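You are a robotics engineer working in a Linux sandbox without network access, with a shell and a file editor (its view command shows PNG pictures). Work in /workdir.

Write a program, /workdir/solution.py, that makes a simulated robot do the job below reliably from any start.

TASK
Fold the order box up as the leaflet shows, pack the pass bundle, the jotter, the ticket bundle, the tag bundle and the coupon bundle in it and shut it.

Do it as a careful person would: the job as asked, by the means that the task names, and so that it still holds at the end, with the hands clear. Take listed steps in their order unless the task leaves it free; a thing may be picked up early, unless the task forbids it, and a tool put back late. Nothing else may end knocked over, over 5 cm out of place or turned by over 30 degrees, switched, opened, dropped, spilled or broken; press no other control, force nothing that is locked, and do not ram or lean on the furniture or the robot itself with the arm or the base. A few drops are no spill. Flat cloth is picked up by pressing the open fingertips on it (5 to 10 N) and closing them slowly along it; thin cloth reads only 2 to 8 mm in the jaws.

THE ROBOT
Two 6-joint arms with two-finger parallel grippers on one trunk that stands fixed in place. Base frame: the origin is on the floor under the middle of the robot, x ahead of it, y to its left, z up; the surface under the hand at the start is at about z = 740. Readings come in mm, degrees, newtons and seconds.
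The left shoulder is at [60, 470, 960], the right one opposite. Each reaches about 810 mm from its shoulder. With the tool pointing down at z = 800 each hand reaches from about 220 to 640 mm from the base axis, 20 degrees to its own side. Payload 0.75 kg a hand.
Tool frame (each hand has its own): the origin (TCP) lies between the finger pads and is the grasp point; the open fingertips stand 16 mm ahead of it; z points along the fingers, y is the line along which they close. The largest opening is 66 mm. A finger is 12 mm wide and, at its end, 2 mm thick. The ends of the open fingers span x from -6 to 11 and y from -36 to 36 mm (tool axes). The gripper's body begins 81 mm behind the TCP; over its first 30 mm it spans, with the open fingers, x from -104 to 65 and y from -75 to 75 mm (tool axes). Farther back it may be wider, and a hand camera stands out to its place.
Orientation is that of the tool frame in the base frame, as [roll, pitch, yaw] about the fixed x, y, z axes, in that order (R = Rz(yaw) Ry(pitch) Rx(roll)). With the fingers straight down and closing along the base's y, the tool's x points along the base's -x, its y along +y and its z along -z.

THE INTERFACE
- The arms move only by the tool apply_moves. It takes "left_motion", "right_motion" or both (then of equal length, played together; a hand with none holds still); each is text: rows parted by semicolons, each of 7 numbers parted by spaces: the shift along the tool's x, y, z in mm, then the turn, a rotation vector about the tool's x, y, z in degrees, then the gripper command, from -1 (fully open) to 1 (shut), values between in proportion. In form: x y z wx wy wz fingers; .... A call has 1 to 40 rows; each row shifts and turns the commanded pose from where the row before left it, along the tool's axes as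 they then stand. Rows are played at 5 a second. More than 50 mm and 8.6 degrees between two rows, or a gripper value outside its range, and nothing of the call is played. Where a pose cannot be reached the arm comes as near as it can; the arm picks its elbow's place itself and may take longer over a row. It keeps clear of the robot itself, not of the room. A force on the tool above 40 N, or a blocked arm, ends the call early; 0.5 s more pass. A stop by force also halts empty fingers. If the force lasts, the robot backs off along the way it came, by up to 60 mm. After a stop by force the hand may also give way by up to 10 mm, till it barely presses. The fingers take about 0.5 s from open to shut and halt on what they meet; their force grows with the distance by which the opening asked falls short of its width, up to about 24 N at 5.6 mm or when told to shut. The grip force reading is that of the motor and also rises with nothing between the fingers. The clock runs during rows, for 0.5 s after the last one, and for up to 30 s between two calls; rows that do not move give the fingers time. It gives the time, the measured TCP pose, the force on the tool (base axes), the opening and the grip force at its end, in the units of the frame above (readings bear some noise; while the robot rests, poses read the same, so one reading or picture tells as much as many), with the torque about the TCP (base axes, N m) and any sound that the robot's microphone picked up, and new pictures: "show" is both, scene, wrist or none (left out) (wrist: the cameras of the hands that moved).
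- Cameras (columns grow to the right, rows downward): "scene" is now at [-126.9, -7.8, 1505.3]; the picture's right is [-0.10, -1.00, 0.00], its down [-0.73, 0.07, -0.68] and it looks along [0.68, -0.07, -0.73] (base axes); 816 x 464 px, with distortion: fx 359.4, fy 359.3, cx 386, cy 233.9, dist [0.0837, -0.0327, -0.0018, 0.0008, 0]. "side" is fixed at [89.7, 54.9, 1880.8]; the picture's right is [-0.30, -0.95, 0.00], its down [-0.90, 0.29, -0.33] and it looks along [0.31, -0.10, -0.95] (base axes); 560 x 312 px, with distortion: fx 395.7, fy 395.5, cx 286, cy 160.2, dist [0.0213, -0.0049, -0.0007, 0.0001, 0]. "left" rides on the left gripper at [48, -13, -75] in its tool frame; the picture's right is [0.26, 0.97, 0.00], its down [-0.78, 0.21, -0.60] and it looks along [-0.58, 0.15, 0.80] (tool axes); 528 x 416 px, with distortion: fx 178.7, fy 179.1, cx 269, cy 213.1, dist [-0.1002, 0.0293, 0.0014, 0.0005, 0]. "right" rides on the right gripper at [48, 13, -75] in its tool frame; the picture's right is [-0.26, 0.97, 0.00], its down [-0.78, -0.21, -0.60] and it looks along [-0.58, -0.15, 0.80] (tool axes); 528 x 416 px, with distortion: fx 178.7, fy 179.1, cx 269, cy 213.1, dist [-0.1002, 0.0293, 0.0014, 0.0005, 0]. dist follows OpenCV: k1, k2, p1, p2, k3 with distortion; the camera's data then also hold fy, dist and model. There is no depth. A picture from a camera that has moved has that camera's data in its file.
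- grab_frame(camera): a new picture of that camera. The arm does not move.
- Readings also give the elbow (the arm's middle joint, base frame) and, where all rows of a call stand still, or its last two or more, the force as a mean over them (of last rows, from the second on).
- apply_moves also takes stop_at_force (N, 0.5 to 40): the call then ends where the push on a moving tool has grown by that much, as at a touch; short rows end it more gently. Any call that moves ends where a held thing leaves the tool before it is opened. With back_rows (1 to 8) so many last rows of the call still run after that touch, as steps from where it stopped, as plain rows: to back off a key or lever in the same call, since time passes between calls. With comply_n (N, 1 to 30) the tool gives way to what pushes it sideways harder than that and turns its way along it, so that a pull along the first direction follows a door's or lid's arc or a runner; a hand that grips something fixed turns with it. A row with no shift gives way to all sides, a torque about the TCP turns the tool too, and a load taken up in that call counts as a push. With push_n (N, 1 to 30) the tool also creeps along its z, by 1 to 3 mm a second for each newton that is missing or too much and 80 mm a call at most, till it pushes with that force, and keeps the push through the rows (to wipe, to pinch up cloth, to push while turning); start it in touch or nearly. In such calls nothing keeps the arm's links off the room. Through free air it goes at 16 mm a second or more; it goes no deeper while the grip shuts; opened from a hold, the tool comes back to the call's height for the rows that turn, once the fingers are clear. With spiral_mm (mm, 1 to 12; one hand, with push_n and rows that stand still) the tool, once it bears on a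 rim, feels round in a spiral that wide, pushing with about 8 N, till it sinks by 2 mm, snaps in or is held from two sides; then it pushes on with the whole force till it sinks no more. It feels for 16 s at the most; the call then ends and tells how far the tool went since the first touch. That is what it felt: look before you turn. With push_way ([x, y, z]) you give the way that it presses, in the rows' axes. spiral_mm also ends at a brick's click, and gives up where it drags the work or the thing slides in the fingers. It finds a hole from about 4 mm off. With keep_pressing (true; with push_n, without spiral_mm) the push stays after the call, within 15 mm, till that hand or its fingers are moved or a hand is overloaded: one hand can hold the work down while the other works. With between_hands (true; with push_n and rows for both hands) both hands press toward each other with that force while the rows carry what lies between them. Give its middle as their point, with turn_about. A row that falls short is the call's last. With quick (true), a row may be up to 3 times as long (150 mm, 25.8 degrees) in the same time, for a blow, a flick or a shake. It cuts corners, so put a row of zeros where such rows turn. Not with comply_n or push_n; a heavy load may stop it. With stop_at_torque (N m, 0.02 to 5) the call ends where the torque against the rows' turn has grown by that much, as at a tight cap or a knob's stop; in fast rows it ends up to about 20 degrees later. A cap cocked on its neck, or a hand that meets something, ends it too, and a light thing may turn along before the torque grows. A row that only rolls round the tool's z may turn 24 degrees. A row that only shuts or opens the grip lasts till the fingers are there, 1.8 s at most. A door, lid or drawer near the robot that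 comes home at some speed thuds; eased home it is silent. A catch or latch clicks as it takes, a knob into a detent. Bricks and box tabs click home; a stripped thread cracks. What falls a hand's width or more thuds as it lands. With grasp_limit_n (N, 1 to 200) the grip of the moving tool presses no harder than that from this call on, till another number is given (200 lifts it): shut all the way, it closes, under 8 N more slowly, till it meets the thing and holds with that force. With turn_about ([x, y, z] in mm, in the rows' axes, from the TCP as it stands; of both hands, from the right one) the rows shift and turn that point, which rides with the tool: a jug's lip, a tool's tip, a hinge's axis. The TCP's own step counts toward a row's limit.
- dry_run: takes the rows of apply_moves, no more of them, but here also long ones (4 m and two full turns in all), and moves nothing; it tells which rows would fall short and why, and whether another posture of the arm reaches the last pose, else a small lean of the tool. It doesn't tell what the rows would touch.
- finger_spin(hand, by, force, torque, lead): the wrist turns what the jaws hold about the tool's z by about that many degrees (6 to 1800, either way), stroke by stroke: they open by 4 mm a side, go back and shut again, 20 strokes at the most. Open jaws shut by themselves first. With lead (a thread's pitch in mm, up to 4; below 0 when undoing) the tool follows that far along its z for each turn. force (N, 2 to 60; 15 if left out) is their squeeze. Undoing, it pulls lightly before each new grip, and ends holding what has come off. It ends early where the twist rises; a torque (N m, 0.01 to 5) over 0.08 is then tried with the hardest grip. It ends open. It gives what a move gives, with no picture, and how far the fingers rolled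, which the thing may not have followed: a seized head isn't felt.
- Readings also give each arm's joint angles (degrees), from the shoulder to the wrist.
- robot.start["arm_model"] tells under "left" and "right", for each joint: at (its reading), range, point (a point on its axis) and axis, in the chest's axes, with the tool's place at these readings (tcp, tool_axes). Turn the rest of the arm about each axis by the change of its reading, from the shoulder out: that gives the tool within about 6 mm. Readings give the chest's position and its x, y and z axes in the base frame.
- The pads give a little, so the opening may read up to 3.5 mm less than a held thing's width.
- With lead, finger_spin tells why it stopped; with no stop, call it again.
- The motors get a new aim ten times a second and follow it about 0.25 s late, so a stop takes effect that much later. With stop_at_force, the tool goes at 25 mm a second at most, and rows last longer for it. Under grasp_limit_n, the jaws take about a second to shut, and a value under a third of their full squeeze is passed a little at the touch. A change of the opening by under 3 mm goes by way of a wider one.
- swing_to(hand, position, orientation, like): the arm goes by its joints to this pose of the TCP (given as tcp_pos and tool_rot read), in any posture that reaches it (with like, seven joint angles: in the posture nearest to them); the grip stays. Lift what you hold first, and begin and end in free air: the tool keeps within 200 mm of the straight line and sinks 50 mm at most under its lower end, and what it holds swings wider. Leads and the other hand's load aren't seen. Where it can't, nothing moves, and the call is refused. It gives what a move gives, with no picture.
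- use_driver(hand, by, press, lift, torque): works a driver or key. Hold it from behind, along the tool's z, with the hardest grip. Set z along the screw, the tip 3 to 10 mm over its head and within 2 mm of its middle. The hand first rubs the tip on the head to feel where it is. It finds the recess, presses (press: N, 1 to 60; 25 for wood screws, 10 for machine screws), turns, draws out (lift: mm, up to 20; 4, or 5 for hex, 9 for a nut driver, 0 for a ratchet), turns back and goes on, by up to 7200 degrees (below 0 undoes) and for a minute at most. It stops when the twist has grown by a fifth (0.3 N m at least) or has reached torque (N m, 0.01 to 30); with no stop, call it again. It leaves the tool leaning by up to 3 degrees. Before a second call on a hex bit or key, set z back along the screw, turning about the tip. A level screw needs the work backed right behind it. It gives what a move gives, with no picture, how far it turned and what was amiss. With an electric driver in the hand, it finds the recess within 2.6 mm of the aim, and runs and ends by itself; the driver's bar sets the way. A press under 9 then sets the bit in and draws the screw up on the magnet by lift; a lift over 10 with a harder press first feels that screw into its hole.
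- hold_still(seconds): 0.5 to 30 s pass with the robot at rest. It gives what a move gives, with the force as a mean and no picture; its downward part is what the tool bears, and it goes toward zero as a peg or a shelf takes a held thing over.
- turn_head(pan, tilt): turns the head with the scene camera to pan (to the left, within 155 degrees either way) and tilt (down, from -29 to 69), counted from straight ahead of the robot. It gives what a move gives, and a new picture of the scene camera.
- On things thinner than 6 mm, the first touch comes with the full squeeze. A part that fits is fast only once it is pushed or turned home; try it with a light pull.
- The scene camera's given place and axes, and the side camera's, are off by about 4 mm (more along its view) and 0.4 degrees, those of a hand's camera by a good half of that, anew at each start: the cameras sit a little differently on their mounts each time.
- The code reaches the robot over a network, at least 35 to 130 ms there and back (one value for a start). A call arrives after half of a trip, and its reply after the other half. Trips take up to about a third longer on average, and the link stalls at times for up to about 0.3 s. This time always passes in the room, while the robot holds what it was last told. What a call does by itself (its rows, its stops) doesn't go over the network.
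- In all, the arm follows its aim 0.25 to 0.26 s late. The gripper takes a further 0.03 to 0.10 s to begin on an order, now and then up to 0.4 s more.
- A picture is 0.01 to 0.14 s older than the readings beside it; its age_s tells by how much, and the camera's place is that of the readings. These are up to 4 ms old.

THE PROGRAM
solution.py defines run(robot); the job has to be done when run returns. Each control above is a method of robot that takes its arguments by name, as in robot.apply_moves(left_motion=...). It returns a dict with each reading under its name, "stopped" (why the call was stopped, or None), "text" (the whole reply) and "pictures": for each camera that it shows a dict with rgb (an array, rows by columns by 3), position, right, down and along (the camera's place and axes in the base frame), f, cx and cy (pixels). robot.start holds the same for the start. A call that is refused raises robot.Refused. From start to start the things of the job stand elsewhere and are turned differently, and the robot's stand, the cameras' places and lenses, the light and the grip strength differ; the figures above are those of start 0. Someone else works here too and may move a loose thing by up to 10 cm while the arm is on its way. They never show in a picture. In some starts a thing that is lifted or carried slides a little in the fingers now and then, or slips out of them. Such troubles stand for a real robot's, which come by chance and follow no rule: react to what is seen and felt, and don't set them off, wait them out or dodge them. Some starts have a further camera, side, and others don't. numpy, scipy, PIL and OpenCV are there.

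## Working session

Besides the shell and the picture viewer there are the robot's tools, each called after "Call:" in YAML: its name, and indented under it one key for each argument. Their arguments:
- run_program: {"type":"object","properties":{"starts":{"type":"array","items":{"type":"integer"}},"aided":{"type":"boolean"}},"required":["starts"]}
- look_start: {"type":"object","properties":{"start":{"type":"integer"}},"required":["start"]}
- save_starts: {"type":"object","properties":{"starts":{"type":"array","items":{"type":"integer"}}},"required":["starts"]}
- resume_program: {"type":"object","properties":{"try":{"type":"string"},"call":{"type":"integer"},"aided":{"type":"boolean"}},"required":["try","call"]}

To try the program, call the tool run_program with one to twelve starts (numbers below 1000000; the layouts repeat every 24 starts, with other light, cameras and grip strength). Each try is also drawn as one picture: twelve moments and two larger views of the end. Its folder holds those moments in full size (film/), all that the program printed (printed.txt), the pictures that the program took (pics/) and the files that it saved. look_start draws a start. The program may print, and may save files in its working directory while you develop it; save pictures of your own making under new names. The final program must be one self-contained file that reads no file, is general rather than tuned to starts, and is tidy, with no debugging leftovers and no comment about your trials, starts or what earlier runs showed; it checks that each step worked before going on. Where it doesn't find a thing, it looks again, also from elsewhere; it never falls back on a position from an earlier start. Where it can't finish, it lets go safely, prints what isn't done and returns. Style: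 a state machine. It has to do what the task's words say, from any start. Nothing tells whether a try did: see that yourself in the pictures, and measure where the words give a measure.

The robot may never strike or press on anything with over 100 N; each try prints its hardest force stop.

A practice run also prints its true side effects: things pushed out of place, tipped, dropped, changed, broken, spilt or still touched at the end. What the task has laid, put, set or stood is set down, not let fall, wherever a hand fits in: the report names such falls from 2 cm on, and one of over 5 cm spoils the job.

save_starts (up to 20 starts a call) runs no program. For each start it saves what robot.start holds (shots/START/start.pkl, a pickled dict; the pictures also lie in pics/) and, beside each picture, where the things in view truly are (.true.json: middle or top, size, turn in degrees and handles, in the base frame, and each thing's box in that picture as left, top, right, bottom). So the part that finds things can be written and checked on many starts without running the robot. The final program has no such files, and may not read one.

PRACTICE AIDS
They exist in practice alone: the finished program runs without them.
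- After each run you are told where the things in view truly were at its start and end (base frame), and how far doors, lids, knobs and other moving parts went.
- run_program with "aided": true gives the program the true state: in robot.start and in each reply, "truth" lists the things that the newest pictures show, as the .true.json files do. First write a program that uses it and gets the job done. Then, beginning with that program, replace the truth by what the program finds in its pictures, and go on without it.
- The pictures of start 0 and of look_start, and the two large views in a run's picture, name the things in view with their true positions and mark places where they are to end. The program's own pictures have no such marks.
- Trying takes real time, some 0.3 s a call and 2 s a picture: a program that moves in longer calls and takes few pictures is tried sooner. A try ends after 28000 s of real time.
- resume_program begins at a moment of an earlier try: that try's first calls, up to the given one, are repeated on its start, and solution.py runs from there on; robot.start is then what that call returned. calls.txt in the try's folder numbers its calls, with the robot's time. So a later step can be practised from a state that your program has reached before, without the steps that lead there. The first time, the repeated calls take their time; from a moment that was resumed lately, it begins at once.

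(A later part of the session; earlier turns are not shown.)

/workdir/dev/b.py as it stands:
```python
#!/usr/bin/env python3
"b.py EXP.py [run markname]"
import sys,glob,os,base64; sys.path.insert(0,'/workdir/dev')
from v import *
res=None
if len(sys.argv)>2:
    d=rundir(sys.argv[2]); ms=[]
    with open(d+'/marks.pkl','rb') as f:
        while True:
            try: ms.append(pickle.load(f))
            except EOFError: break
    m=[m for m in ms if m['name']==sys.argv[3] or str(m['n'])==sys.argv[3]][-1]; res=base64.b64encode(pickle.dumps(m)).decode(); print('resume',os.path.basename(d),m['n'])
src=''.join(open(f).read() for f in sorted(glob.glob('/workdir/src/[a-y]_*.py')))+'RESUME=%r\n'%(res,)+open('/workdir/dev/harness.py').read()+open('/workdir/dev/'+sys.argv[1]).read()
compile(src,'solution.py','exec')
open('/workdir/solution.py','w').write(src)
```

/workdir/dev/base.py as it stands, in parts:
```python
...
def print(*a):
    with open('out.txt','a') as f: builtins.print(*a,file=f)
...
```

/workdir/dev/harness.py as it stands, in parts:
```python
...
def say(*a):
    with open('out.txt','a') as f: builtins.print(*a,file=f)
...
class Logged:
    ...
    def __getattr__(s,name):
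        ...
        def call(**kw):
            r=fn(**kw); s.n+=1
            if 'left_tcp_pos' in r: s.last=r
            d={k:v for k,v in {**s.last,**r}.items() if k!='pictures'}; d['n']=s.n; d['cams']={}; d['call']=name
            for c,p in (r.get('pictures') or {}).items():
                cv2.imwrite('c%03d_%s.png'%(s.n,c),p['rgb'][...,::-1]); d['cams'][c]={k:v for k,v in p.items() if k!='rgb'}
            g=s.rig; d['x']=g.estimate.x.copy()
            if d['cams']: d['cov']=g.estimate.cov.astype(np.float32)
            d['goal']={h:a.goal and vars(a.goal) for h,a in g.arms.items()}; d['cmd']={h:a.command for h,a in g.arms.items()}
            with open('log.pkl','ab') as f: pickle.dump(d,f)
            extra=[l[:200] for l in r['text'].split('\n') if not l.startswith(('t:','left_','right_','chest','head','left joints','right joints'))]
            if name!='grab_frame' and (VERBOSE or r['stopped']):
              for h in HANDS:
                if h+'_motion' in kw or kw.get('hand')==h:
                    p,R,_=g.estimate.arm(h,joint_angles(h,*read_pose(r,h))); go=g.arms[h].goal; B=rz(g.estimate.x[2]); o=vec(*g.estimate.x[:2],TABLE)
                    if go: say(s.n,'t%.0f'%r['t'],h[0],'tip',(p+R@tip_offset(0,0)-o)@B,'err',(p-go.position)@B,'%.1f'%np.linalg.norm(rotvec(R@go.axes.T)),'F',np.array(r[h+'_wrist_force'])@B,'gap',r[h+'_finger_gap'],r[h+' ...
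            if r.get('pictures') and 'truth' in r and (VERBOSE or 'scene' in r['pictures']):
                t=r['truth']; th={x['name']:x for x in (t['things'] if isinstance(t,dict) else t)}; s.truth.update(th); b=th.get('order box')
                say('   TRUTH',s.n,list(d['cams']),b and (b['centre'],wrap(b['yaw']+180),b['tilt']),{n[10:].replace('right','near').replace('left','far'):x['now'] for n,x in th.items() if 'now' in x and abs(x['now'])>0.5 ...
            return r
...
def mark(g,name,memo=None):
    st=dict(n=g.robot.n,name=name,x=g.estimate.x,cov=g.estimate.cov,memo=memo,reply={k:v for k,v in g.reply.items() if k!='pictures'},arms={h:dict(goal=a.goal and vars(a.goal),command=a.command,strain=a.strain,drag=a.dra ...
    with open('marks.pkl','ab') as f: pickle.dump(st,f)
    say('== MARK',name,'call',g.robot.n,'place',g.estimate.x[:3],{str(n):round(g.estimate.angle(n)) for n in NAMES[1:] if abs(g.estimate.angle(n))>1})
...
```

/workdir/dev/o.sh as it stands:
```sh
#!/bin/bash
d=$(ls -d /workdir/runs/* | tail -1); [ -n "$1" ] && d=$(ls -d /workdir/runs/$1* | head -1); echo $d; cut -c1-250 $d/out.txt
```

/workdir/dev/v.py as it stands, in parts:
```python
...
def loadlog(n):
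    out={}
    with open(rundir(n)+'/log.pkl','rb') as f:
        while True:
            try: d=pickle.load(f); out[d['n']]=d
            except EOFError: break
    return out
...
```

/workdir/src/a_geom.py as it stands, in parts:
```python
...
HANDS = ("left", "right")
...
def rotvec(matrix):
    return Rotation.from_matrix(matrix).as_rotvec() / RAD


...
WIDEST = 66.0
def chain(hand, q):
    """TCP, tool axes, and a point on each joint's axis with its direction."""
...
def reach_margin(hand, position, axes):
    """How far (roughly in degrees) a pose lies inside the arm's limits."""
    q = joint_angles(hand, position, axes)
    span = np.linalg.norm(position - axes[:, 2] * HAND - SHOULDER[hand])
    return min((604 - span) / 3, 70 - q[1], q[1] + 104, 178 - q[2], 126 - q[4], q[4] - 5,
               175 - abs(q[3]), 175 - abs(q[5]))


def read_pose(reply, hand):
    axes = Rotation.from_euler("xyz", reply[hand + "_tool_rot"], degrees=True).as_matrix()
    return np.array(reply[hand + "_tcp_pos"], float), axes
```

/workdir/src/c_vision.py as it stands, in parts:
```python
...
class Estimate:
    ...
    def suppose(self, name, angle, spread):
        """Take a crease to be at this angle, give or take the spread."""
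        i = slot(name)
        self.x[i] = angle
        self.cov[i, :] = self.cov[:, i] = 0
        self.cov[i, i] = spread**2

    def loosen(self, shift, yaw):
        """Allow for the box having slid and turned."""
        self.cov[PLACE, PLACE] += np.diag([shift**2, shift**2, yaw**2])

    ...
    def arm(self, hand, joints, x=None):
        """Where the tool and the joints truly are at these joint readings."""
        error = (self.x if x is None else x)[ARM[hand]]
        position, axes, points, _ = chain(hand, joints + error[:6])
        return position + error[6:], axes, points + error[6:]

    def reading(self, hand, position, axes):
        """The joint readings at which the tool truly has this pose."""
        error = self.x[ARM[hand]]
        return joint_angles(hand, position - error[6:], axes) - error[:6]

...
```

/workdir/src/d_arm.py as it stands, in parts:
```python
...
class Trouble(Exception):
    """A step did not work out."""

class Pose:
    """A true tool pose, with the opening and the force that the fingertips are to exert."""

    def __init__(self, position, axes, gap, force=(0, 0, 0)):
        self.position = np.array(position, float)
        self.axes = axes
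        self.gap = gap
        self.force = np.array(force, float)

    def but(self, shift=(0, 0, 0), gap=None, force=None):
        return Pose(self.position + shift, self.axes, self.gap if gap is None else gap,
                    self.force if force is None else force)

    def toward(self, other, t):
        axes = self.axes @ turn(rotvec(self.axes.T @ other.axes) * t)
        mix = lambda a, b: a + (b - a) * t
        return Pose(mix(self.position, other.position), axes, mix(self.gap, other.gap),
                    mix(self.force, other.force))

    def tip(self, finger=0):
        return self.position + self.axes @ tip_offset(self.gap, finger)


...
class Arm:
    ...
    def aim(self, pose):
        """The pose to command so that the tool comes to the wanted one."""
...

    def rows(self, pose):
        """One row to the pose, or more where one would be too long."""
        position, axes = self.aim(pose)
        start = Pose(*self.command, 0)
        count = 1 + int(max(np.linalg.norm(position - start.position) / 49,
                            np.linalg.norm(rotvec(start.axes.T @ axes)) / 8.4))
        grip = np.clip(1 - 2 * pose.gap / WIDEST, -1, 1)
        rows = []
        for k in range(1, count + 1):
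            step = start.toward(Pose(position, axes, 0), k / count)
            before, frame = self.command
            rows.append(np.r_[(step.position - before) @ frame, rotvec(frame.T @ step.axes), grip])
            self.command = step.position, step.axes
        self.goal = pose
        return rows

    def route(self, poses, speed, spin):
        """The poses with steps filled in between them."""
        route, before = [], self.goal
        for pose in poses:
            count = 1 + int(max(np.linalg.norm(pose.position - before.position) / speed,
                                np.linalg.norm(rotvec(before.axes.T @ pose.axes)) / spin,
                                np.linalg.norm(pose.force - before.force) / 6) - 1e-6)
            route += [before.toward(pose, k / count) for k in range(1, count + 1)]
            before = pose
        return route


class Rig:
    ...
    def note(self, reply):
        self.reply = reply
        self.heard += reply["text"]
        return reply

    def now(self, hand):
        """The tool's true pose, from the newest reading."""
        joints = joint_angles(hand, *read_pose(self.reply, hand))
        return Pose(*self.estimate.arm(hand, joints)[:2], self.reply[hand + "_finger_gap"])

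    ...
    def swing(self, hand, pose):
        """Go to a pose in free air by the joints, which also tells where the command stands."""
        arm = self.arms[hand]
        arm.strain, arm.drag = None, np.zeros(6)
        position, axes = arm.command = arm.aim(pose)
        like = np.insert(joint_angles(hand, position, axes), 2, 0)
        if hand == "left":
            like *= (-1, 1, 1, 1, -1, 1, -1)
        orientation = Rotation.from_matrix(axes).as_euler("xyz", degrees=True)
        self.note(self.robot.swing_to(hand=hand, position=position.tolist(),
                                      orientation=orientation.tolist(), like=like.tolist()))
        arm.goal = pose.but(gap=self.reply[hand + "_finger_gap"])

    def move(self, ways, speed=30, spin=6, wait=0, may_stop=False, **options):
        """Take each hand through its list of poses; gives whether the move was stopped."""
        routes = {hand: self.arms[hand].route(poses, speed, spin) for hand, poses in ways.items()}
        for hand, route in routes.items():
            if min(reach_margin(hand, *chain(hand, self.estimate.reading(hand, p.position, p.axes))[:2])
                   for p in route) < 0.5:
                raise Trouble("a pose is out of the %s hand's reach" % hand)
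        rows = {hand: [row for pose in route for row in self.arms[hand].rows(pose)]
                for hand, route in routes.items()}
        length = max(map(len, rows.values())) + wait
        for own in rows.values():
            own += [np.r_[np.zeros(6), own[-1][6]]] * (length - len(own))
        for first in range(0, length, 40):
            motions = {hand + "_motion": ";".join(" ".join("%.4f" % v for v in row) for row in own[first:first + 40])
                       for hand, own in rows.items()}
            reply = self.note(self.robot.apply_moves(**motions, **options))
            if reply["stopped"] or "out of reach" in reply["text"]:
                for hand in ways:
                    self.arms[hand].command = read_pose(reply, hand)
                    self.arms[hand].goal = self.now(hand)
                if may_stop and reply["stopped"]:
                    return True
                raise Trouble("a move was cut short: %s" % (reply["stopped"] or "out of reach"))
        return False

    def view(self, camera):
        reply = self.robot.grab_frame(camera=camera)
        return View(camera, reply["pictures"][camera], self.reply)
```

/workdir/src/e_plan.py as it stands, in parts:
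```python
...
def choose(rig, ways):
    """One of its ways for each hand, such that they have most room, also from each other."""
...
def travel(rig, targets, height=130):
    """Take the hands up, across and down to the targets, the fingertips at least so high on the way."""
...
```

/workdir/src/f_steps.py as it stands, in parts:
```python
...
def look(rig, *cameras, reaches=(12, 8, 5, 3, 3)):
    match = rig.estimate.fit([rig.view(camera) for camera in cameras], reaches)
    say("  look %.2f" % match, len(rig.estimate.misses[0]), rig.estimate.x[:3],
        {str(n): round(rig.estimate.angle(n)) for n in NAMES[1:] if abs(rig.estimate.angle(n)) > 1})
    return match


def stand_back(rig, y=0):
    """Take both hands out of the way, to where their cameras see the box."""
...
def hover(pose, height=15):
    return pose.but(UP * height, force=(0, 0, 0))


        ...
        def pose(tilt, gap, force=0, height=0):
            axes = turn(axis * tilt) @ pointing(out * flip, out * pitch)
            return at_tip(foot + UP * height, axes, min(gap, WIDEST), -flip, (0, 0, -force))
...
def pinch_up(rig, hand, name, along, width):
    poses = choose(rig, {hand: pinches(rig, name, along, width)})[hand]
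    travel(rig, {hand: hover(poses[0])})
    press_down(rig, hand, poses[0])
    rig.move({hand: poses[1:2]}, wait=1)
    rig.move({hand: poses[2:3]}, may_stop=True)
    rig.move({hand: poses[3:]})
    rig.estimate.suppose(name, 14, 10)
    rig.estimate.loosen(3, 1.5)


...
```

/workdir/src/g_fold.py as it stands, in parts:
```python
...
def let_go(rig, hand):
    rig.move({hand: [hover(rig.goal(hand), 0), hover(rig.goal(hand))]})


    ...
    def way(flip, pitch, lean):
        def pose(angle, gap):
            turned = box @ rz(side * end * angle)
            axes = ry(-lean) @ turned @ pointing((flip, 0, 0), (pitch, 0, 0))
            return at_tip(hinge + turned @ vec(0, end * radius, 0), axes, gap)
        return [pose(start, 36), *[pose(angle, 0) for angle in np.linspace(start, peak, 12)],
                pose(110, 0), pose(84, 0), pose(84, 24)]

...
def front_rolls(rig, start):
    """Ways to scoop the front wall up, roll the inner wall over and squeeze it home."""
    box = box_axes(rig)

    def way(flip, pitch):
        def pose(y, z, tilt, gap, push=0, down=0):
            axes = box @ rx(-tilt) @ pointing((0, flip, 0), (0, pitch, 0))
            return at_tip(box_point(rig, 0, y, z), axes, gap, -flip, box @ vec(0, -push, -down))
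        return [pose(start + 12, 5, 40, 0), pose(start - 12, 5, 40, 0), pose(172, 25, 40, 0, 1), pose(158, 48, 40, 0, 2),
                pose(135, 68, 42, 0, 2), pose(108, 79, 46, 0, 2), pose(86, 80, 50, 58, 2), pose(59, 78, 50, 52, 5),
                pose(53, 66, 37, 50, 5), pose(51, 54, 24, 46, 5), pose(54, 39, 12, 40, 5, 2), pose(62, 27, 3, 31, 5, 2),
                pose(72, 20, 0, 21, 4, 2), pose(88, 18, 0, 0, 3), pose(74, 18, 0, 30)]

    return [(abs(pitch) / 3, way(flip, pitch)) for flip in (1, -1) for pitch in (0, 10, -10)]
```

```bash
cd /workdir; dev/o.sh | sed "s/'[a-z]* back ear': [0-9.]*,\? \?//g" | cut -c1-240
```

```text
/workdir/runs/030_start2
  choose {'left': 20}
   TRUTH 155 ['scene'] ([400.0, 10.0, 742.0], 1.0, 0) {'near front ear': 83.6, 'inner wall': -1.4, 'wall top': 7.1, 'far front ear': 83.5}
  look 0.97 428 [398.    7.2   0.6] {'top': 6, "('side', -1)": 85, "('ear', -1, 1)": 80, "('ear', -1, -1)": 79, "('side', 1)": 84, "('ear', 1, 1)": 86, "('ear', 1, -1)": 84}
== MARK frontpinched call 156 place [398.    7.2   0.6] {'top': 6, "('side', -1)": 85, "('ear', -1, 1)": 80, "('ear', -1, -1)": 79, "('side', 1)": 84, "('ear', 1, 1)": 86, "('ear', 1, -1)": 84}
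  choose [20.  17.  26.3]
159 t320 l tip [ -0.1 158.5  23.3] err [-0.   5.8 -2.9] 0.7 F [-0.7  7.6 -2.4] gap 65.9 0.4  
   TRUTH 160 ['left'] ([399.0, 9.0, 741.0], 1.0, 0) {'inner wall': 6.1, 'wall top': 17.5, 'front wall': 2.2, 'near front ear': 83.6, 'far front ear': 83.5, 'near side': 85.8}
161 t322 l tip [ -0.3 115.6  47.3] err [-0.4 -0.3  1.2] 0.6 F [-4.1  8.9  1.9] gap 65.9 0.5  
   TRUTH 162 ['left'] ([400.0, 8.0, 741.0], 1.0, 0) {'inner wall': 10.5, 'wall top': 67.3, 'front wall': 5.0, 'near front ear': 83.6, 'far front ear': 83.5, 'near side': 85.8}
   TRUTH 163 ['right'] ([400.0, 8.0, 741.0], 1.0, 0) {'inner wall': 10.5, 'wall top': 67.3, 'front wall': 5.0, 'near front ear': 83.6, 'far front ear': 83.5, 'near side': 85.8}
164 t325 l tip [  1.2 171.7  25.8] err [ 1.2  0.4 -0.7] 0.4 F [ 5.1 -4.1 -3.8] gap 65.9 0.0  
   TRUTH 165 ['left'] ([400.0, 8.0, 741.0], 1.0, 0) {'inner wall': 1.4, 'wall top': 32.1, 'front wall': 1.0, 'near side': 85.8, 'near front ear': 83.6, 'far front ear': 83.5}
   TRUTH 166 ['right'] ([400.0, 8.0, 741.0], 1.0, 0) {'inner wall': 1.4, 'wall top': 32.1, 'front wall': 1.0, 'near side': 85.8, 'near front ear': 83.6, 'far front ear': 83.5}
== MARK frontswept call 166 place [398.    7.2   0.6] {'top': 6, "('side', -1)": 85, "('ear', -1, 1)": 80, "('ear', -1, -1)": 79, "('side', 1)": 84, "('ear', 1, 1)": 86, "('ear', 1, -1)": 84}
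  choose {'left': 20}
167 t331 l tip [  1.4 207.9  22.1] err [1.3 0.8 2.2] 0.8 F [-0.1 -0.3  1.6] gap 0.0 26.1  
168 t332 l tip [ -1.4 208.9   5.3] err [-1.4  1.8  0.3] 0.3 F [-3.8  1.2  2.4] gap 0.0 26.1  
169 t334 l tip [ -1.4 185.4   3.6] err [-1.3  2.4 -1.3] 0.4 F [-4.3  2.2  2.8] gap 0.0 25.7  
170 t335 l tip [ -0.6 174.6  23.8] err [-0.6  2.6 -1.2] 0.3 F [ 0.1  0.9 -3.8] gap 0.0 26.0  
   TRUTH 171 ['right'] ([400.0, 8.0, 741.0], 1.0, 0) {'inner wall': 2.1, 'wall top': 38.4, 'front wall': 4.6, 'near side': 85.8, 'far front ear': 83.5, 'near front ear': 83.6}
172 t336 l tip [ -2.  159.2  46.3] err [-2.   1.2 -1.7] 0.3 F [ 0.1  0.5 -5. ] gap 0.0 26.0  
   TRUTH 173 ['right'] ([400.0, 8.0, 741.0], 1.0, 0) {'inner wall': 5.1, 'wall top': 49.3, 'front wall': 11.5, 'near side': 85.8, 'near front ear': 83.6, 'far front ear': 83.5}
174 t338 l tip [ -0.9 137.2  67.1] err [-0.9  2.1 -0.8] 0.6 F [ 0.6  2.6 -3.2] gap 0.0 25.3  
   TRUTH 175 ['right'] ([400.0, 8.0, 741.0], 1.0, 0) {'inner wall': 7.2, 'wall top': 59.5, 'front wall': 24.3, 'far front ear': 83.5, 'near front ear': 83.6, 'near side': 85.8}
176 t340 l tip [ -0.5 109.5  77.6] err [-0.5  1.4 -1.2] 0.8 F [-5.   5.   1.9] gap 0.0 25.2  
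   TRUTH 177 ['right'] ([400.0, 8.0, 741.0], 1.0, 0) {'inner wall': 8.9, 'wall top': 65.6, 'front wall': 41.2, 'far front ear': 83.5, 'near front ear': 83.6, 'near side': 85.8}
178 t341 l tip [ -0.8 103.1  59.2] err [-0.9 -1.6  1.4] 0.2 F [0.7 1.6 3.9] gap 58.2 0.6  
   TRUTH 179 ['right'] ([400.0, 8.0, 741.0], 1.0, 0) {'inner wall': 9.8, 'wall top': 76.6, 'front wall': 49.0, 'far front ear': 83.5, 'near front ear': 84.3, 'near side': 85.2}
180 t343 l tip [-1.7 73.4 59.8] err [-1.6 -2.3  1.6] 0.4 F [-2.6  6.2  3.4] gap 51.7 1.3  
   TRUTH 181 ['right'] ([400.0, 8.0, 741.0], 1.0, 0) {'wall top': 48.8, 'inner wall': 4.0, 'front wall': 89.9, 'far front ear': 95.6, 'near front ear': 93.2, 'near side': 84.2}
182 t344 l tip [-2.6 68.8 54.8] err [-2.6 -4.2  3.8] 0.8 F [-0.9  4.  -1. ] gap 50.6 0.6  
   TRUTH 183 ['right'] ([400.0, 8.0, 741.0], 1.0, 0) {'wall top': 59.5, 'inner wall': 8.2, 'front wall': 91.4, 'far front ear': 99.5, 'near front ear': 102.0, 'near side': 84.1}
184 t346 l tip [-2.3 67.8 49.8] err [-2.4 -4.1  5.2] 0.8 F [-6.7 11.   8.1] gap 46.0 0.0  
   TRUTH 185 ['right'] ([400.0, 8.0, 741.0], 1.0, 0) {'wall top': 59.2, 'inner wall': 26.2, 'front wall': 91.2, 'far front ear': 99.3, 'near front ear': 100.4, 'near side': 84.0}
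186 t347 l tip [-4.5 67.8 37. ] err [-4.6 -5.7  2.2] 0.9 F [-2.2  7.6  7.5] gap 41.8 6.2  
   TRUTH 187 ['right'] ([400.0, 7.0, 741.0], 1.0, 0) {'wall top': 63.3, 'inner wall': 51.4, 'front wall': 90.7, 'near front ear': 94.5, 'far front ear': 94.8, 'near side': 86.2}
188 t348 l tip [-1.7 73.6 30.1] err [-1.7 -3.6  3.9] 0.9 F [-5.9  8.4  7.5] gap 30.7 3.4  
   TRUTH 189 ['right'] ([400.0, 7.0, 741.0], 0.0, 0) {'wall top': 74.5, 'inner wall': 64.7, 'front wall': 89.3, 'far front ear': 91.6, 'near front ear': 91.6, 'near side': 87.7}
190 t350 l tip [-0.9 78.  26.1] err [-1.  -4.2  6.1] 1.3 F [ 3.6 -4.2  2.4] gap 22.1 2.2 stopped in row 2 (left hand): the held thing left the tool; the commanded pose is now the measured one ['stopped in row 2 (left hand): the held thing l
Traceback (most recent call last):
  File "solution.py", line 1036, in run
    try: experiment(g,st)
         ~~~~~~~~~~^^^^^^
  File "solution.py", line 1058, in experiment
    g.move({'left':[q]},speed=7,wait=2*(i==13))
    ~~~~~~^^^^^^^^^^^^^^^^^^^^^^^^^^^^^^^^^^^^^
  File "solution.py", line 629, in move
    raise Trouble("a move was cut short: %s" % (reply["stopped"] or "out of reach"))
<run_path>.Trouble: a move was cut short: stopped in row 2 (left hand): the held thing left the tool; the commanded pose is now the measured one
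```

```bash
cd /workdir; python3 - <<'E'
s=open('/workdir/src/d_arm.py').read()
a=s.index("    def rows(self, pose):"); b=s.index("    def route(self")
s=s[:a]+'''    def row(self, pose):
        """A row toward the pose, and whether it gets there."""
        target, start = Pose(*self.aim(pose), 0), Pose(*self.command, 0)
        count = 1 + int(max(np.linalg.norm(target.position - start.position) / 49,
                            np.linalg.norm(rotvec(start.axes.T @ target.axes)) / 8.4))
        step = start.toward(target, 1 / count)
        self.command, self.goal = (step.position, step.axes), pose
        return np.r_[(step.position - start.position) @ start.axes, rotvec(start.axes.T @ step.axes),
                     np.clip(1 - 2 * pose.gap / WIDEST, -1, 1)], count == 1

'''+s[b:]
a=s.index("    def move(self"); b=s.index("    def view(self")
s=s[:a]+'''    def move(self, ways, speed=30, spin=6, wait=0, carrying=False, **options):
        """Take each hand through its list of poses, then stay for so many rows."""
        routes = {hand: self.arms[hand].route(poses, speed, spin) for hand, poses in ways.items()}
        for hand, route in routes.items():
            if min(reach_margin(hand, *chain(hand, self.estimate.reading(hand, p.position, p.axes))[:2])
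                   for p in route) < 0.5:
                raise Trouble("a pose is out of the %s hand's reach" % hand)
        done, length = 0, max(map(len, routes.values())) + wait
        while done < length:
            texts, reached = {hand: [] for hand in routes}, []
            while done < length and len(reached) < 40:
                rows = {hand: self.arms[hand].row(route[min(done, len(route) - 1)]) for hand, route in routes.items()}
                for hand, (row, _) in rows.items():
                    texts[hand].append(" ".join("%.4f" % v for v in row))
                done += all(there for _, there in rows.values())
                reached.append(done)
            reply = self.note(self.robot.apply_moves(
                **{hand + "_motion": ";".join(rows) for hand, rows in texts.items()}, **options))
            stop = reply["stopped"] or ("out of reach" if "out of reach" in reply["text"] else "")
            if stop:
                for hand in routes:
                    self.arms[hand].command = read_pose(reply, hand)
                    self.arms[hand].goal = self.now(hand)
                if carrying or "left the tool" not in stop:
                    raise Stopped(stop)
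                row = re.search(r"row (\\d+)", stop)
                done = min(reached[int(row[1]) - 1] if row else done, length - 1)

'''+s[b:]
s=s.replace('''class Pose:''','''class Stopped(Trouble):
    """The robot cut a move short."""


class Pose:''')
open('/workdir/src/d_arm.py','w').write(s)
s=open('/workdir/src/a_geom.py').read()
open('/workdir/src/a_geom.py','w').write("import re\n\n"+s)
s=open('/workdir/src/f_steps.py').read()
s=s.replace("    rig.move({hand: poses[2:3]}, may_stop=True)\n","    rig.move({hand: poses[2:3]})\n")
open('/workdir/src/f_steps.py','w').write(s)
E
cat > dev/e11.py <<'E'
VERBOSE=False
def experiment(g,st):
    global VERBOSE
    E=g.estimate
    Q=choose(g,{'left':front_rolls(g,195)})['left']
    travel(g,{'left':hover(Q[0])},60)
    g.move({'left':Q[:7]},speed=7); VERBOSE=True
    g.move({'left':Q[7:12]},speed=5); g.view('right')
    g.move({'left':Q[12:14]},speed=3,wait=4); g.view('right'); g.view('left')
    g.move({'left':[Q[14],hover(Q[14],60)]},speed=8); g.view('right')
    VERBOSE=False
    let_go(g,'right')
    for n in ('front','top','inner',('side',1),('side',-1),('ear',1,1),('ear',-1,1)): E.suppose(n,90,2)
    E.loosen(4,2); stand_back(g); look(g,'scene',*HANDS); mark(g,'front')
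E
python3 dev/b.py e11.py 30 frontswept
```

```text
resume 030_start2 166
```

Call:
resume_program:
  try: "runs/030_start2"
  call: 166
  aided: true

```text
start 2: the program ran to its end; ended at 353 s after 15 calls; force stops 0; side effects: none; picture: runs/031_start2/film.png
truly, at the start (base frame, mm): order box middle [411.0, 80.0, 741.0], turned -172.0 degrees; pass bundle middle [373.0, 376.0, 748.0], turned -28.0 degrees; order box inside top [411.0, 78.0, 743.0], turned -172.0 degrees; jotter middle [561.0, 384.0, 748.0], turned 42.0 degrees; ticket bundle middle [626.0, -300.0, 748.0], turned -62.0 degrees; tag bundle middle [332.0, -444.0, 748.0], turned 96.0 degrees; coupon bundle middle [509.0, -386.0, 748.0], turned -136.0 degrees; order box right lid wing middle [332.0, -166.0, 741.0], turned to 0.0 degrees (shut 90.0, open 0.0); order box right front ear middle [274.0, 180.0, 741.0], turned to -0.0 degrees (shut 90.0, open 0.0); order box right back ear middle [306.0, -52.0, 741.0], turned to 0.0 degrees (shut 90.0, open 0.0); order box right side middle [289.0, 63.0, 741.0], turned to 0.0 degrees (shut 90.0, open 0.0); order box front wall middle [394.0, 196.0, 741.0], turned to -0.0 degrees (shut 90.0, open 0.0); order box lid middle [442.0, -147.0, 741.0], turned to 0.0 degrees (shut 90.0, open 0.0); order box wall top middle [390.0, 225.0, 741.0], turned to -0.0 degrees (shut 90.0, open 0.0); order box back wall middle [427.0, -36.0, 741.0], turned to -0.0 degrees (shut 90.0, open 0.0); order box inner wall middle [387.0, 253.0, 741.0], turned to -0.0 degrees (shut 90.0, open 0.0)
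truly, at the end (base frame, mm): order box middle [404.0, 15.0, 741.0], turned 180.0 degrees; pass bundle middle [373.0, 376.0, 748.0], turned -28.0 degrees; order box inside top [404.0, 14.0, 743.0], turned 180.0 degrees; jotter middle [561.0, 384.0, 748.0], turned 42.0 degrees; ticket bundle middle [626.0, -300.0, 748.0], turned -62.0 degrees; tag bundle middle [332.0, -444.0, 748.0], turned 96.0 degrees; coupon bundle middle [509.0, -386.0, 748.0], turned -136.0 degrees; order box inner wall middle [405.0, 119.0, 801.0], turned to 60.9 degrees (shut 90.0, open 0.0); order box wall top middle [405.0, 140.0, 784.0], turned to 36.5 degrees (shut 90.0, open 0.0); order box right front ear middle [335.0, 106.0, 769.0], turned to 85.6 degrees (shut 90.0, open 0.0); order box front wall middle [405.0, 123.0, 761.0], turned to 50.0 degrees (shut 90.0, open 0.0); order box right back ear middle [333.0, -77.0, 769.0], turned to 81.2 degrees (shut 90.0, open 0.0); order box back wall middle [403.0, -102.0, 741.0], turned to 0.0 degrees (shut 90.0, open 0.0); order box left front ear middle [475.0, 106.0, 770.0], turned to 83.7 degrees (shut 90.0, open 0.0); order box left back ear middle [474.0, -76.0, 770.0], turned to 84.1 degrees (shut 90.0, open 0.0); order box lid middle [402.0, -214.0, 741.0], turned to -0.0 degrees (shut 90.0, open 0.0)
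truly, parts that move: order box right lid wing turns from 90 (shut) to 0 (open) degrees: 0 at the start, 0 to 0 on the way, 0 at the end; order box right front ear turns from 90 (shut) to 0 (open) degrees: -0 at the start, -0 to 89.8 on the way, 85.6 at the end; order box right back ear turns from 90 (shut) to 0 (open) degrees: 0 at the start, 0 to 81.5 on the way, 81.2 at the end; order box right side turns from 90 (shut) to 0 (open) degrees: 0 at the start, 0 to 88 on the way, 85.9 at the end; order box front wall turns from 90 (shut) to 0 (open) degrees: -0 at the start, -0.2 to 90.3 on the way, 50 at the end; order box lid turns from 90 (shut) to 0 (open) degrees: 0 at the start, 0 to 0 on the way, -0 at the end; order box wall top turns from 90 (shut) to 0 (open) degrees: -0 at the start, -0 to 71.1 on the way, 36.5 at the end; order box back wall turns from 90 (shut) to 0 (open) degrees: -0 at the start, -0.1 to 0.2 on the way, 0 at the end
```

```bash
cd /workdir; dev/o.sh | sed "s/'[a-z]* back ear': [0-9.]*,\? \?//g" | cut -c1-300
```

```text
/workdir/runs/031_start2
  choose {'left': 20}
169 t342 l tip [-1.3 74.  31.4] err [-1.3 -3.4  5.2] 0.4 F [ 0.5 -1.4 -0.4] gap 32.1 3.7 stopped in row 16 (left hand): the held thing left the tool; the commanded pose is now the measured one ['stopped in row 16 (left hand): the held thing left the 
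170 t343 l tip [-0.7 73.5 31.5] err [-0.8 -3.9  5.3] 0.6 F [-0.9  5.1  0.5] gap 32.1 3.6  
   TRUTH 171 ['right'] ([401.0, 7.0, 742.0], 0.0, 0) {'inner wall': 86.3, 'wall top': 50.8, 'front wall': 88.0, 'far front ear': 89.6, 'near front ear': 89.6, 'near side': 85.4}
172 t345 l tip [ 1.6 79.8 31.3] err [ 1.1 -7.8 13.3] 2.3 F [ 2.  -2.6 -4.5] gap 8.2 31.2  
   TRUTH 173 ['right'] ([403.0, 3.0, 742.0], 0.0, 0) {'wall top': 63.2, 'inner wall': 116.5, 'front wall': 90.3, 'far front ear': 89.8, 'near front ear': 89.8, 'near side': 88.0}
   TRUTH 174 ['left'] ([403.0, 3.0, 742.0], 0.0, 0) {'wall top': 63.2, 'inner wall': 116.5, 'front wall': 90.3, 'far front ear': 89.8, 'near front ear': 89.8, 'near side': 88.0}
175 t348 l tip [ 3.9 88.4 90.4] err [ 3.6 -0.2 12.4] 1.8 F [-0.2  0.5 -2.7] gap 30.2 0.1  
   TRUTH 176 ['right'] ([404.0, 15.0, 741.0], 0.0, 0) {'inner wall': 60.9, 'wall top': 36.5, 'front wall': 50.0, 'far front ear': 83.7, 'near front ear': 85.6, 'near side': 85.9}
   TRUTH 179 ['scene'] ([404.0, 15.0, 741.0], 0.0, 0) {'inner wall': 60.9, 'wall top': 36.5, 'near front ear': 85.6, 'front wall': 50.0, 'far front ear': 83.7, }
  look 0.67 762 [402.   11.2  -0.8] {'front': 95, 'top': 90, 'inner': 90, "('side', -1)": 86, "('ear', -1, 1)": 90, "('ear', -1, -1)": 76, "('side', 1)": 85, "('ear', 1, 1)": 90, "('ear', 1, -1)": 84}
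== MARK front call 181 place [402.   11.2  -0.8] {'front': 95, 'top': 90, 'inner': 90, "('side', -1)": 86, "('ear', -1, 1)": 90, "('ear', -1, -1)": 76, "('side', 1)": 85, "('ear', 1, 1)": 90, "('ear', 1, -1)": 84}
```

```bash
cd /workdir; cat > dev/e12.py <<'E'
def experiment(g,st):
    say(g.arms['left'].command[0], Rotation.from_matrix(g.arms['left'].command[1]).as_euler('xyz',degrees=True))
    for m in ("0 0 0 0 0 0 0","0 0 900 0 0 0 0","-900 0 0 0 0 0 0"):
        r=g.robot.r.dry_run(left_motion=m); say({k:v for k,v in r.items() if k!='pictures'})
E
python3 dev/b.py e12.py 30 frontswept; python3 - <<'E'
exec(open('/workdir/dev/v.py').read())
L=loadlog(31)
print(L[169]['text'])
E
```

```text
resume 030_start2 166
t: 342.0
left_tcp_pos: [402.1, 88.1, 785.3]
left_tool_rot: [-178.9, 0.6, -179.3]
left_wrist_force: [0.5, -1.4, -0.4]
left_torque: [-0.29, -0.11, -0.01]
left_finger_gap: 32.1
left_grip_force: 3.7
left_joint angles: [48.0, 43.5, 0.0, 77.0, 0.4, 58.3, 48.5]
left_elbow: [227.0, 284.1, 1137.1]
right_tcp_pos: [378.0, -54.0, 761.3]
right_tool_rot: [-179.8, 12.2, -131.5]
right_wrist_force: [0.0, 0.4, 3.6]
right_torque: [-0.18, -0.03, -0.03]
right_finger_gap: 55.6
right_grip_force: 0.1
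right_joint angles: [53.1, 42.3, 0.0, 85.9, -1.8, 39.8, 5.8]
right_elbow: [207.9, -274.1, 1142.1]
left joints allow a turn about the tool's z of: [220.0, -120.0]
chest position: [-0.1, -0.1, 960.0]
chest axes: [[1.0, 0.0, 0.0001], [0.0, 1.0, 0.0], [-0.0001, 0.0, 1.0]]
head pan, tilt: [9.7, 42.7]
stopped in row 16 (left hand): the held thing left the tool; the commanded pose is now the measured one
```

Call:
resume_program:
  try: "runs/030_start2"
  call: 166

```text
start 2: the program ran to its end; ended at 325 s after 3 calls; force stops 0; side effects: order box is still touched; order box back is still touched; picture: runs/032_start2/film.png
truly, at the start (base frame, mm): order box middle [411.0, 80.0, 741.0], turned -172.0 degrees; pass bundle middle [373.0, 376.0, 748.0], turned -28.0 degrees; order box inside top [411.0, 78.0, 743.0], turned -172.0 degrees; jotter middle [561.0, 384.0, 748.0], turned 42.0 degrees; ticket bundle middle [626.0, -300.0, 748.0], turned -62.0 degrees; tag bundle middle [332.0, -444.0, 748.0], turned 96.0 degrees; coupon bundle middle [509.0, -386.0, 748.0], turned -136.0 degrees; order box right lid wing middle [332.0, -166.0, 741.0], turned to 0.0 degrees (shut 90.0, open 0.0); order box right front ear middle [274.0, 180.0, 741.0], turned to -0.0 degrees (shut 90.0, open 0.0); order box right back ear middle [306.0, -52.0, 741.0], turned to 0.0 degrees (shut 90.0, open 0.0); order box right side middle [289.0, 63.0, 741.0], turned to 0.0 degrees (shut 90.0, open 0.0); order box front wall middle [394.0, 196.0, 741.0], turned to -0.0 degrees (shut 90.0, open 0.0); order box lid middle [442.0, -147.0, 741.0], turned to 0.0 degrees (shut 90.0, open 0.0); order box wall top middle [390.0, 225.0, 741.0], turned to -0.0 degrees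 (shut 90.0, open 0.0); order box back wall middle [427.0, -36.0, 741.0], turned to -0.0 degrees (shut 90.0, open 0.0); order box inner wall middle [387.0, 253.0, 741.0], turned to -0.0 degrees (shut 90.0, open 0.0)
truly, at the end (base frame, mm): order box middle [400.0, 8.0, 741.0], turned -179.0 degrees; pass bundle middle [373.0, 376.0, 748.0], turned -28.0 degrees; order box inside top [400.0, 7.0, 743.0], turned -179.0 degrees; jotter middle [561.0, 384.0, 748.0], turned 42.0 degrees; ticket bundle middle [626.0, -300.0, 748.0], turned -62.0 degrees; tag bundle middle [332.0, -444.0, 748.0], turned 96.0 degrees; coupon bundle middle [509.0, -386.0, 748.0], turned -136.0 degrees; order box inner wall middle [398.0, 177.0, 760.0], turned to 1.4 degrees (shut 90.0, open 0.0); order box wall top middle [398.0, 154.0, 744.0], turned to 32.1 degrees (shut 90.0, open 0.0); order box back wall middle [401.0, -109.0, 741.0], turned to 0.1 degrees (shut 90.0, open 0.0); order box right back ear middle [331.0, -85.0, 769.0], turned to 81.5 degrees (shut 90.0, open 0.0); order box front wall middle [398.0, 126.0, 742.0], turned to 1.0 degrees (shut 90.0, open 0.0); order box left back ear middle [472.0, -82.0, 770.0], turned to 84.2 degrees (shut 90.0, open 0.0); order box right side middle [301.0, 7.0, 767.0], turned to 85.8 degrees (shut 90.0, open 0.0); order box right front ear middle [329.0, 99.0, 769.0], turned to 83.6 degrees (shut 90.0, open 0.0); order box left front ear middle [469.0, 101.0, 770.0], turned to 83.5 degrees (shut 90.0, open 0.0)
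truly, parts that move: order box right lid wing turns from 90 (shut) to 0 (open) degrees: 0 at the start, 0 to 0 on the way, 0 at the end; order box right front ear turns from 90 (shut) to 0 (open) degrees: -0 at the start, -0 to 83.6 on the way, 83.6 at the end; order box right back ear turns from 90 (shut) to 0 (open) degrees: 0 at the start, 0 to 81.5 on the way, 81.5 at the end; order box right side turns from 90 (shut) to 0 (open) degrees: 0 at the start, 0 to 85.8 on the way, 85.8 at the end; order box front wall turns from 90 (shut) to 0 (open) degrees: -0 at the start, -0 to 1 on the way, 1 at the end; order box lid turns from 90 (shut) to 0 (open) degrees: 0 at the start, 0 to 0 on the way, 0 at the end; order box wall top turns from 90 (shut) to 0 (open) degrees: -0 at the start, -0 to 32.1 on the way, 32.1 at the end; order box back wall turns from 90 (shut) to 0 (open) degrees: -0 at the start, -0 to 0.1 on the way, 0.1 at the end
```

```bash
cd /workdir; cat runs/032*/out.txt
```

```text
[399.9 181.9 794.3] [-179.    -1.3    0.2]
{'stopped': None, 'text': 'every row is in reach', 'every row is in reach': ''}
{'stopped': None, 'text': 'left hand would fall short: row 1 (row 1: joint 2 at its end (1 is at the shoulder); short by 651.0 mm and 0.0 degrees; no clear posture reaches the last pose from here)', 'left hand would fall short': 'row 1 (row 1: joint 2 at its end (1 is at the shoulder); short by 651.0 mm and 0.0 degrees; no clear posture reaches the last pose from here)'}
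{'stopped': None, 'text': "left hand would fall short: row 1 (row 1: the arm would meet the robot's body; short by 704.0 mm and 0.0 degrees; no clear posture reaches the last pose from here; it does with the tool turned by [-21.0, 21.0, 0.0] degrees about the base axes)", 'left hand would fall short': "row 1 (row 1: the arm would meet the robot's body; short by 704.0 mm and 0.0 degrees; no clear posture reaches the last pose from here; it does with the tool turned by [-21.0, 21.0, 0.0] degrees about the base axes)"}
```

```bash
cd /workdir; python3 - <<'E'
s=open('/workdir/src/d_arm.py').read()
s=s.replace('''                    self.arms[hand].command = read_pose(reply, hand)
                    self.arms[hand].goal = self.now(hand)
''','''                    self.arms[hand].restart(self.now(hand))
''')
s=s.replace('''    def row(self, pose):''','''    def restart(self, pose):
        """Take the arm to be at rest in this pose."""
        self.strain, self.drag = None, np.zeros(6)
        self.command, self.goal = self.aim(pose), pose

    def row(self, pose):''')
s=s.replace('''        arm.strain, arm.drag = None, np.zeros(6)
        position, axes = arm.command = arm.aim(pose)
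''','''        arm.restart(pose.but(gap=self.reply[hand + "_finger_gap"]))
        position, axes = arm.command
''').replace('''        arm.goal = pose.but(gap=self.reply[hand + "_finger_gap"])
''','')
open('/workdir/src/d_arm.py','w').write(s)
s=open('/workdir/src/g_fold.py').read()
a=s.index("                pose(53, 66, 37"); b=s.index("\n\n    return [(abs(pitch) / 3, way(flip, pitch)) for flip in (1, -1) for pitch in (0, 10, -10)]")
s=s[:a]+'''                pose(54, 66, 37, 49, 5), pose(51, 53, 24, 46, 5, 2), pose(53, 37, 12, 41, 5, 5), pose(61, 24, 3, 32, 5, 7),
                pose(72, 16, 0, 21, 4, 8), pose(85, 14, 0, 6, 3, 8), pose(74, 16, 0, 30)]'''+s[b:]
open('/workdir/src/g_fold.py','w').write(s)
s=open('/workdir/dev/harness.py').read()
s=s.replace("'left joints','right joints'","'left joints','right joints','stopped'").replace("r['stopped'] or ''","(r['stopped'] or '')[:70]").replace("(VERBOSE or r['stopped'])","(VERBOSE or r['stopped'] or extra)")
open('/workdir/dev/harness.py','w').write(s)
E
python3 dev/b.py e11.py 30 frontswept
```

```text
resume 030_start2 166
```

Call:
resume_program:
  try: "runs/030_start2"
  call: 166
  aided: true

```text
start 2: the program ran to its end; ended at 352 s after 14 calls; force stops 0; side effects: none; picture: runs/033_start2/film.png
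truly, at the start (base frame, mm): order box middle [411.0, 80.0, 741.0], turned -172.0 degrees; pass bundle middle [373.0, 376.0, 748.0], turned -28.0 degrees; order box inside top [411.0, 78.0, 743.0], turned -172.0 degrees; jotter middle [561.0, 384.0, 748.0], turned 42.0 degrees; ticket bundle middle [626.0, -300.0, 748.0], turned -62.0 degrees; tag bundle middle [332.0, -444.0, 748.0], turned 96.0 degrees; coupon bundle middle [509.0, -386.0, 748.0], turned -136.0 degrees; order box right lid wing middle [332.0, -166.0, 741.0], turned to 0.0 degrees (shut 90.0, open 0.0); order box right front ear middle [274.0, 180.0, 741.0], turned to -0.0 degrees (shut 90.0, open 0.0); order box right back ear middle [306.0, -52.0, 741.0], turned to 0.0 degrees (shut 90.0, open 0.0); order box right side middle [289.0, 63.0, 741.0], turned to 0.0 degrees (shut 90.0, open 0.0); order box front wall middle [394.0, 196.0, 741.0], turned to -0.0 degrees (shut 90.0, open 0.0); order box lid middle [442.0, -147.0, 741.0], turned to 0.0 degrees (shut 90.0, open 0.0); order box wall top middle [390.0, 225.0, 741.0], turned to -0.0 degrees (shut 90.0, open 0.0); order box back wall middle [427.0, -36.0, 741.0], turned to -0.0 degrees (shut 90.0, open 0.0); order box inner wall middle [387.0, 253.0, 741.0], turned to -0.0 degrees (shut 90.0, open 0.0)
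truly, at the end (base frame, mm): order box middle [400.0, 8.0, 741.0], turned -179.0 degrees; pass bundle middle [373.0, 376.0, 748.0], turned -28.0 degrees; order box inside top [400.0, 6.0, 743.0], turned -179.0 degrees; jotter middle [561.0, 384.0, 748.0], turned 42.0 degrees; ticket bundle middle [626.0, -300.0, 748.0], turned -62.0 degrees; tag bundle middle [332.0, -444.0, 748.0], turned 96.0 degrees; coupon bundle middle [509.0, -386.0, 748.0], turned -136.0 degrees; order box inner wall middle [399.0, 114.0, 803.0], turned to 49.0 degrees (shut 90.0, open 0.0); order box wall top middle [399.0, 133.0, 784.0], turned to 41.2 degrees (shut 90.0, open 0.0); order box right back ear middle [331.0, -85.0, 769.0], turned to 81.4 degrees (shut 90.0, open 0.0); order box right front ear middle [330.0, 98.0, 769.0], turned to 85.6 degrees (shut 90.0, open 0.0); order box front wall middle [399.0, 116.0, 761.0], turned to 49.5 degrees (shut 90.0, open 0.0); order box back wall middle [401.0, -109.0, 741.0], turned to -0.0 degrees (shut 90.0, open 0.0); order box left back ear middle [472.0, -82.0, 770.0], turned to 84.2 degrees (shut 90.0, open 0.0); order box lid middle [402.0, -221.0, 741.0], turned to 0.0 degrees (shut 90.0, open 0.0); order box left front ear middle [470.0, 100.0, 770.0], turned to 83.7 degrees (shut 90.0, open 0.0)
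truly, parts that move: order box right lid wing turns from 90 (shut) to 0 (open) degrees: 0 at the start, 0 to 0 on the way, 0 at the end; order box right front ear turns from 90 (shut) to 0 (open) degrees: -0 at the start, -0 to 90 on the way, 85.6 at the end; order box right back ear turns from 90 (shut) to 0 (open) degrees: 0 at the start, 0 to 81.5 on the way, 81.4 at the end; order box right side turns from 90 (shut) to 0 (open) degrees: 0 at the start, 0 to 88.4 on the way, 85.9 at the end; order box front wall turns from 90 (shut) to 0 (open) degrees: -0 at the start, -0 to 89.7 on the way, 49.5 at the end; order box lid turns from 90 (shut) to 0 (open) degrees: 0 at the start, 0 to 0 on the way, 0 at the end; order box wall top turns from 90 (shut) to 0 (open) degrees: -0 at the start, -0 to 75.6 on the way, 41.2 at the end; order box back wall turns from 90 (shut) to 0 (open) degrees: -0 at the start, -0 to 0.2 on the way, -0 at the end
```

```bash
cd /workdir; dev/o.sh | sed "s/'[a-z]* back ear': [0-9.]*,\? \?//g" | cut -c1-300
```

```text
/workdir/runs/033_start2
  choose {'left': 20}
169 t342 l tip [-3.5 74.9 21.8] err [-3.6 -2.1 -1.4] 0.3 F [-3.5  9.9  5.3] gap 35.3 1.0  
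   TRUTH 170 ['right'] ([400.0, 8.0, 741.0], 1.0, 0) {'inner wall': 69.1, 'front wall': 87.7, 'wall top': 75.6, 'near front ear': 89.4, 'far front ear': 89.4, 'near side': 87.9}
171 t344 l tip [-3.9 81.1 16.8] err [-4.  -6.7  2.9] 1.0 F [ 3.6 -3.9  7.1] gap 15.3 22.7  
   TRUTH 172 ['right'] ([400.0, 7.0, 741.0], 1.0, 0) {'inner wall': 94.9, 'front wall': 89.7, 'wall top': 74.8, 'near front ear': 90.0, 'far front ear': 90.4, 'near side': 88.4}
   TRUTH 173 ['left'] ([400.0, 7.0, 741.0], 1.0, 0) {'inner wall': 95.0, 'front wall': 89.7, 'wall top': 74.7, 'near front ear': 90.0, 'far front ear': 90.4, 'near side': 88.4}
174 t347 l tip [-0.6 90.5 73.5] err [-0.6  1.4 -2.5] 0.6 F [-0.2  0.4 -3.1] gap 29.8 0.0  
   TRUTH 175 ['right'] ([400.0, 8.0, 741.0], 1.0, 0) {'inner wall': 52.4, 'wall top': 44.6, 'front wall': 56.2, 'far front ear': 83.7, 'near front ear': 85.6, 'near side': 85.9}
   TRUTH 178 ['scene'] ([400.0, 8.0, 741.0], 1.0, 0) {'inner wall': 49.0, 'wall top': 41.2, 'near front ear': 85.6, 'front wall': 49.5, 'far front ear': 83.7}
  look 0.82 694 [398.    7.3   0.2] {'front': 52, 'top': 89, 'inner': 90, "('side', -1)": 86, "('ear', -1, 1)": 90, "('ear', -1, -1)": 78, "('side', 1)": 85, "('ear', 1, 1)": 90, "('ear', 1, -1)": 83}
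== MARK front call 180 place [398.    7.3   0.2] {'front': 52, 'top': 89, 'inner': 90, "('side', -1)": 86, "('ear', -1, 1)": 90, "('ear', -1, -1)": 78, "('side', 1)": 85, "('ear', 1, 1)": 90, "('ear', 1, -1)": 83}
```

```bash
cd /workdir; python3 - <<'E'
s=open('/workdir/src/g_fold.py').read()
s=s.replace('''pose(53, 37, 12, 41, 5, 5), pose(61, 24, 3, 32, 5, 7),
                pose(72, 16, 0, 21, 4, 8), pose(85, 14, 0, 6, 3, 8), pose(74, 16, 0, 30)]''','''pose(53, 37, 12, 41, 5, 4), pose(61, 24, 3, 32, 5, 4),
                pose(72, 19, 0, 21, 4, -1), pose(88, 18, 0, 0, 3, -4), pose(84.5, 17, 0, 7, 2, 10), pose(74, 18, 0, 30)]''')
open('/workdir/src/g_fold.py','w').write(s)
s=open('/workdir/dev/e11.py').read()
s=s.replace("""g.view('left')
    g.move({'left':[Q[14],hover(Q[14],60)]}""","""g.move({'left':Q[14:15]},wait=5); g.view('left')
    g.move({'left':[Q[15],hover(Q[15],60)]}""")
open('/workdir/dev/e11.py','w').write(s)
E
python3 dev/b.py e11.py 30 frontswept
```

```text
resume 030_start2 166
```

Call:
resume_program:
  try: "runs/030_start2"
  call: 166
  aided: true

```text
start 2: the program ran to its end; ended at 355 s after 15 calls; force stops 0; side effects: none; picture: runs/034_start2/film.png
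truly, at the start (base frame, mm): order box middle [411.0, 80.0, 741.0], turned -172.0 degrees; pass bundle middle [373.0, 376.0, 748.0], turned -28.0 degrees; order box inside top [411.0, 78.0, 743.0], turned -172.0 degrees; jotter middle [561.0, 384.0, 748.0], turned 42.0 degrees; ticket bundle middle [626.0, -300.0, 748.0], turned -62.0 degrees; tag bundle middle [332.0, -444.0, 748.0], turned 96.0 degrees; coupon bundle middle [509.0, -386.0, 748.0], turned -136.0 degrees; order box right lid wing middle [332.0, -166.0, 741.0], turned to 0.0 degrees (shut 90.0, open 0.0); order box right front ear middle [274.0, 180.0, 741.0], turned to -0.0 degrees (shut 90.0, open 0.0); order box right back ear middle [306.0, -52.0, 741.0], turned to 0.0 degrees (shut 90.0, open 0.0); order box right side middle [289.0, 63.0, 741.0], turned to 0.0 degrees (shut 90.0, open 0.0); order box front wall middle [394.0, 196.0, 741.0], turned to -0.0 degrees (shut 90.0, open 0.0); order box lid middle [442.0, -147.0, 741.0], turned to 0.0 degrees (shut 90.0, open 0.0); order box wall top middle [390.0, 225.0, 741.0], turned to -0.0 degrees (shut 90.0, open 0.0); order box back wall middle [427.0, -36.0, 741.0], turned to -0.0 degrees (shut 90.0, open 0.0); order box inner wall middle [387.0, 253.0, 741.0], turned to -0.0 degrees (shut 90.0, open 0.0)
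truly, at the end (base frame, mm): order box middle [401.0, 8.0, 741.0], turned -179.0 degrees; pass bundle middle [373.0, 376.0, 748.0], turned -28.0 degrees; order box inside top [401.0, 7.0, 743.0], turned -179.0 degrees; jotter middle [561.0, 384.0, 748.0], turned 42.0 degrees; ticket bundle middle [626.0, -300.0, 748.0], turned -62.0 degrees; tag bundle middle [332.0, -444.0, 748.0], turned 96.0 degrees; coupon bundle middle [509.0, -386.0, 748.0], turned -136.0 degrees; order box inner wall middle [400.0, 110.0, 799.0], turned to 66.2 degrees (shut 90.0, open 0.0); order box wall top middle [399.0, 132.0, 785.0], turned to 36.8 degrees (shut 90.0, open 0.0); order box right back ear middle [331.0, -85.0, 769.0], turned to 81.4 degrees (shut 90.0, open 0.0); order box right front ear middle [331.0, 98.0, 769.0], turned to 85.6 degrees (shut 90.0, open 0.0); order box front wall middle [400.0, 116.0, 761.0], turned to 50.8 degrees (shut 90.0, open 0.0); order box back wall middle [402.0, -109.0, 742.0], turned to 0.0 degrees (shut 90.0, open 0.0); order box left back ear middle [473.0, -82.0, 770.0], turned to 84.2 degrees (shut 90.0, open 0.0); order box lid middle [403.0, -221.0, 742.0], turned to -0.0 degrees (shut 90.0, open 0.0); order box left front ear middle [470.0, 100.0, 770.0], turned to 83.7 degrees (shut 90.0, open 0.0)
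truly, parts that move: order box right lid wing turns from 90 (shut) to 0 (open) degrees: 0 at the start, 0 to 0 on the way, 0 at the end; order box right front ear turns from 90 (shut) to 0 (open) degrees: -0 at the start, -0 to 92.1 on the way, 85.6 at the end; order box right back ear turns from 90 (shut) to 0 (open) degrees: 0 at the start, 0 to 81.5 on the way, 81.4 at the end; order box right side turns from 90 (shut) to 0 (open) degrees: 0 at the start, 0 to 88 on the way, 85.9 at the end; order box front wall turns from 90 (shut) to 0 (open) degrees: -0 at the start, -0 to 90.4 on the way, 50.8 at the end; order box lid turns from 90 (shut) to 0 (open) degrees: 0 at the start, 0 to 0 on the way, -0 at the end; order box wall top turns from 90 (shut) to 0 (open) degrees: -0 at the start, -0 to 73.3 on the way, 36.8 at the end; order box back wall turns from 90 (shut) to 0 (open) degrees: -0 at the start, -0 to 0.2 on the way, 0 at the end
```

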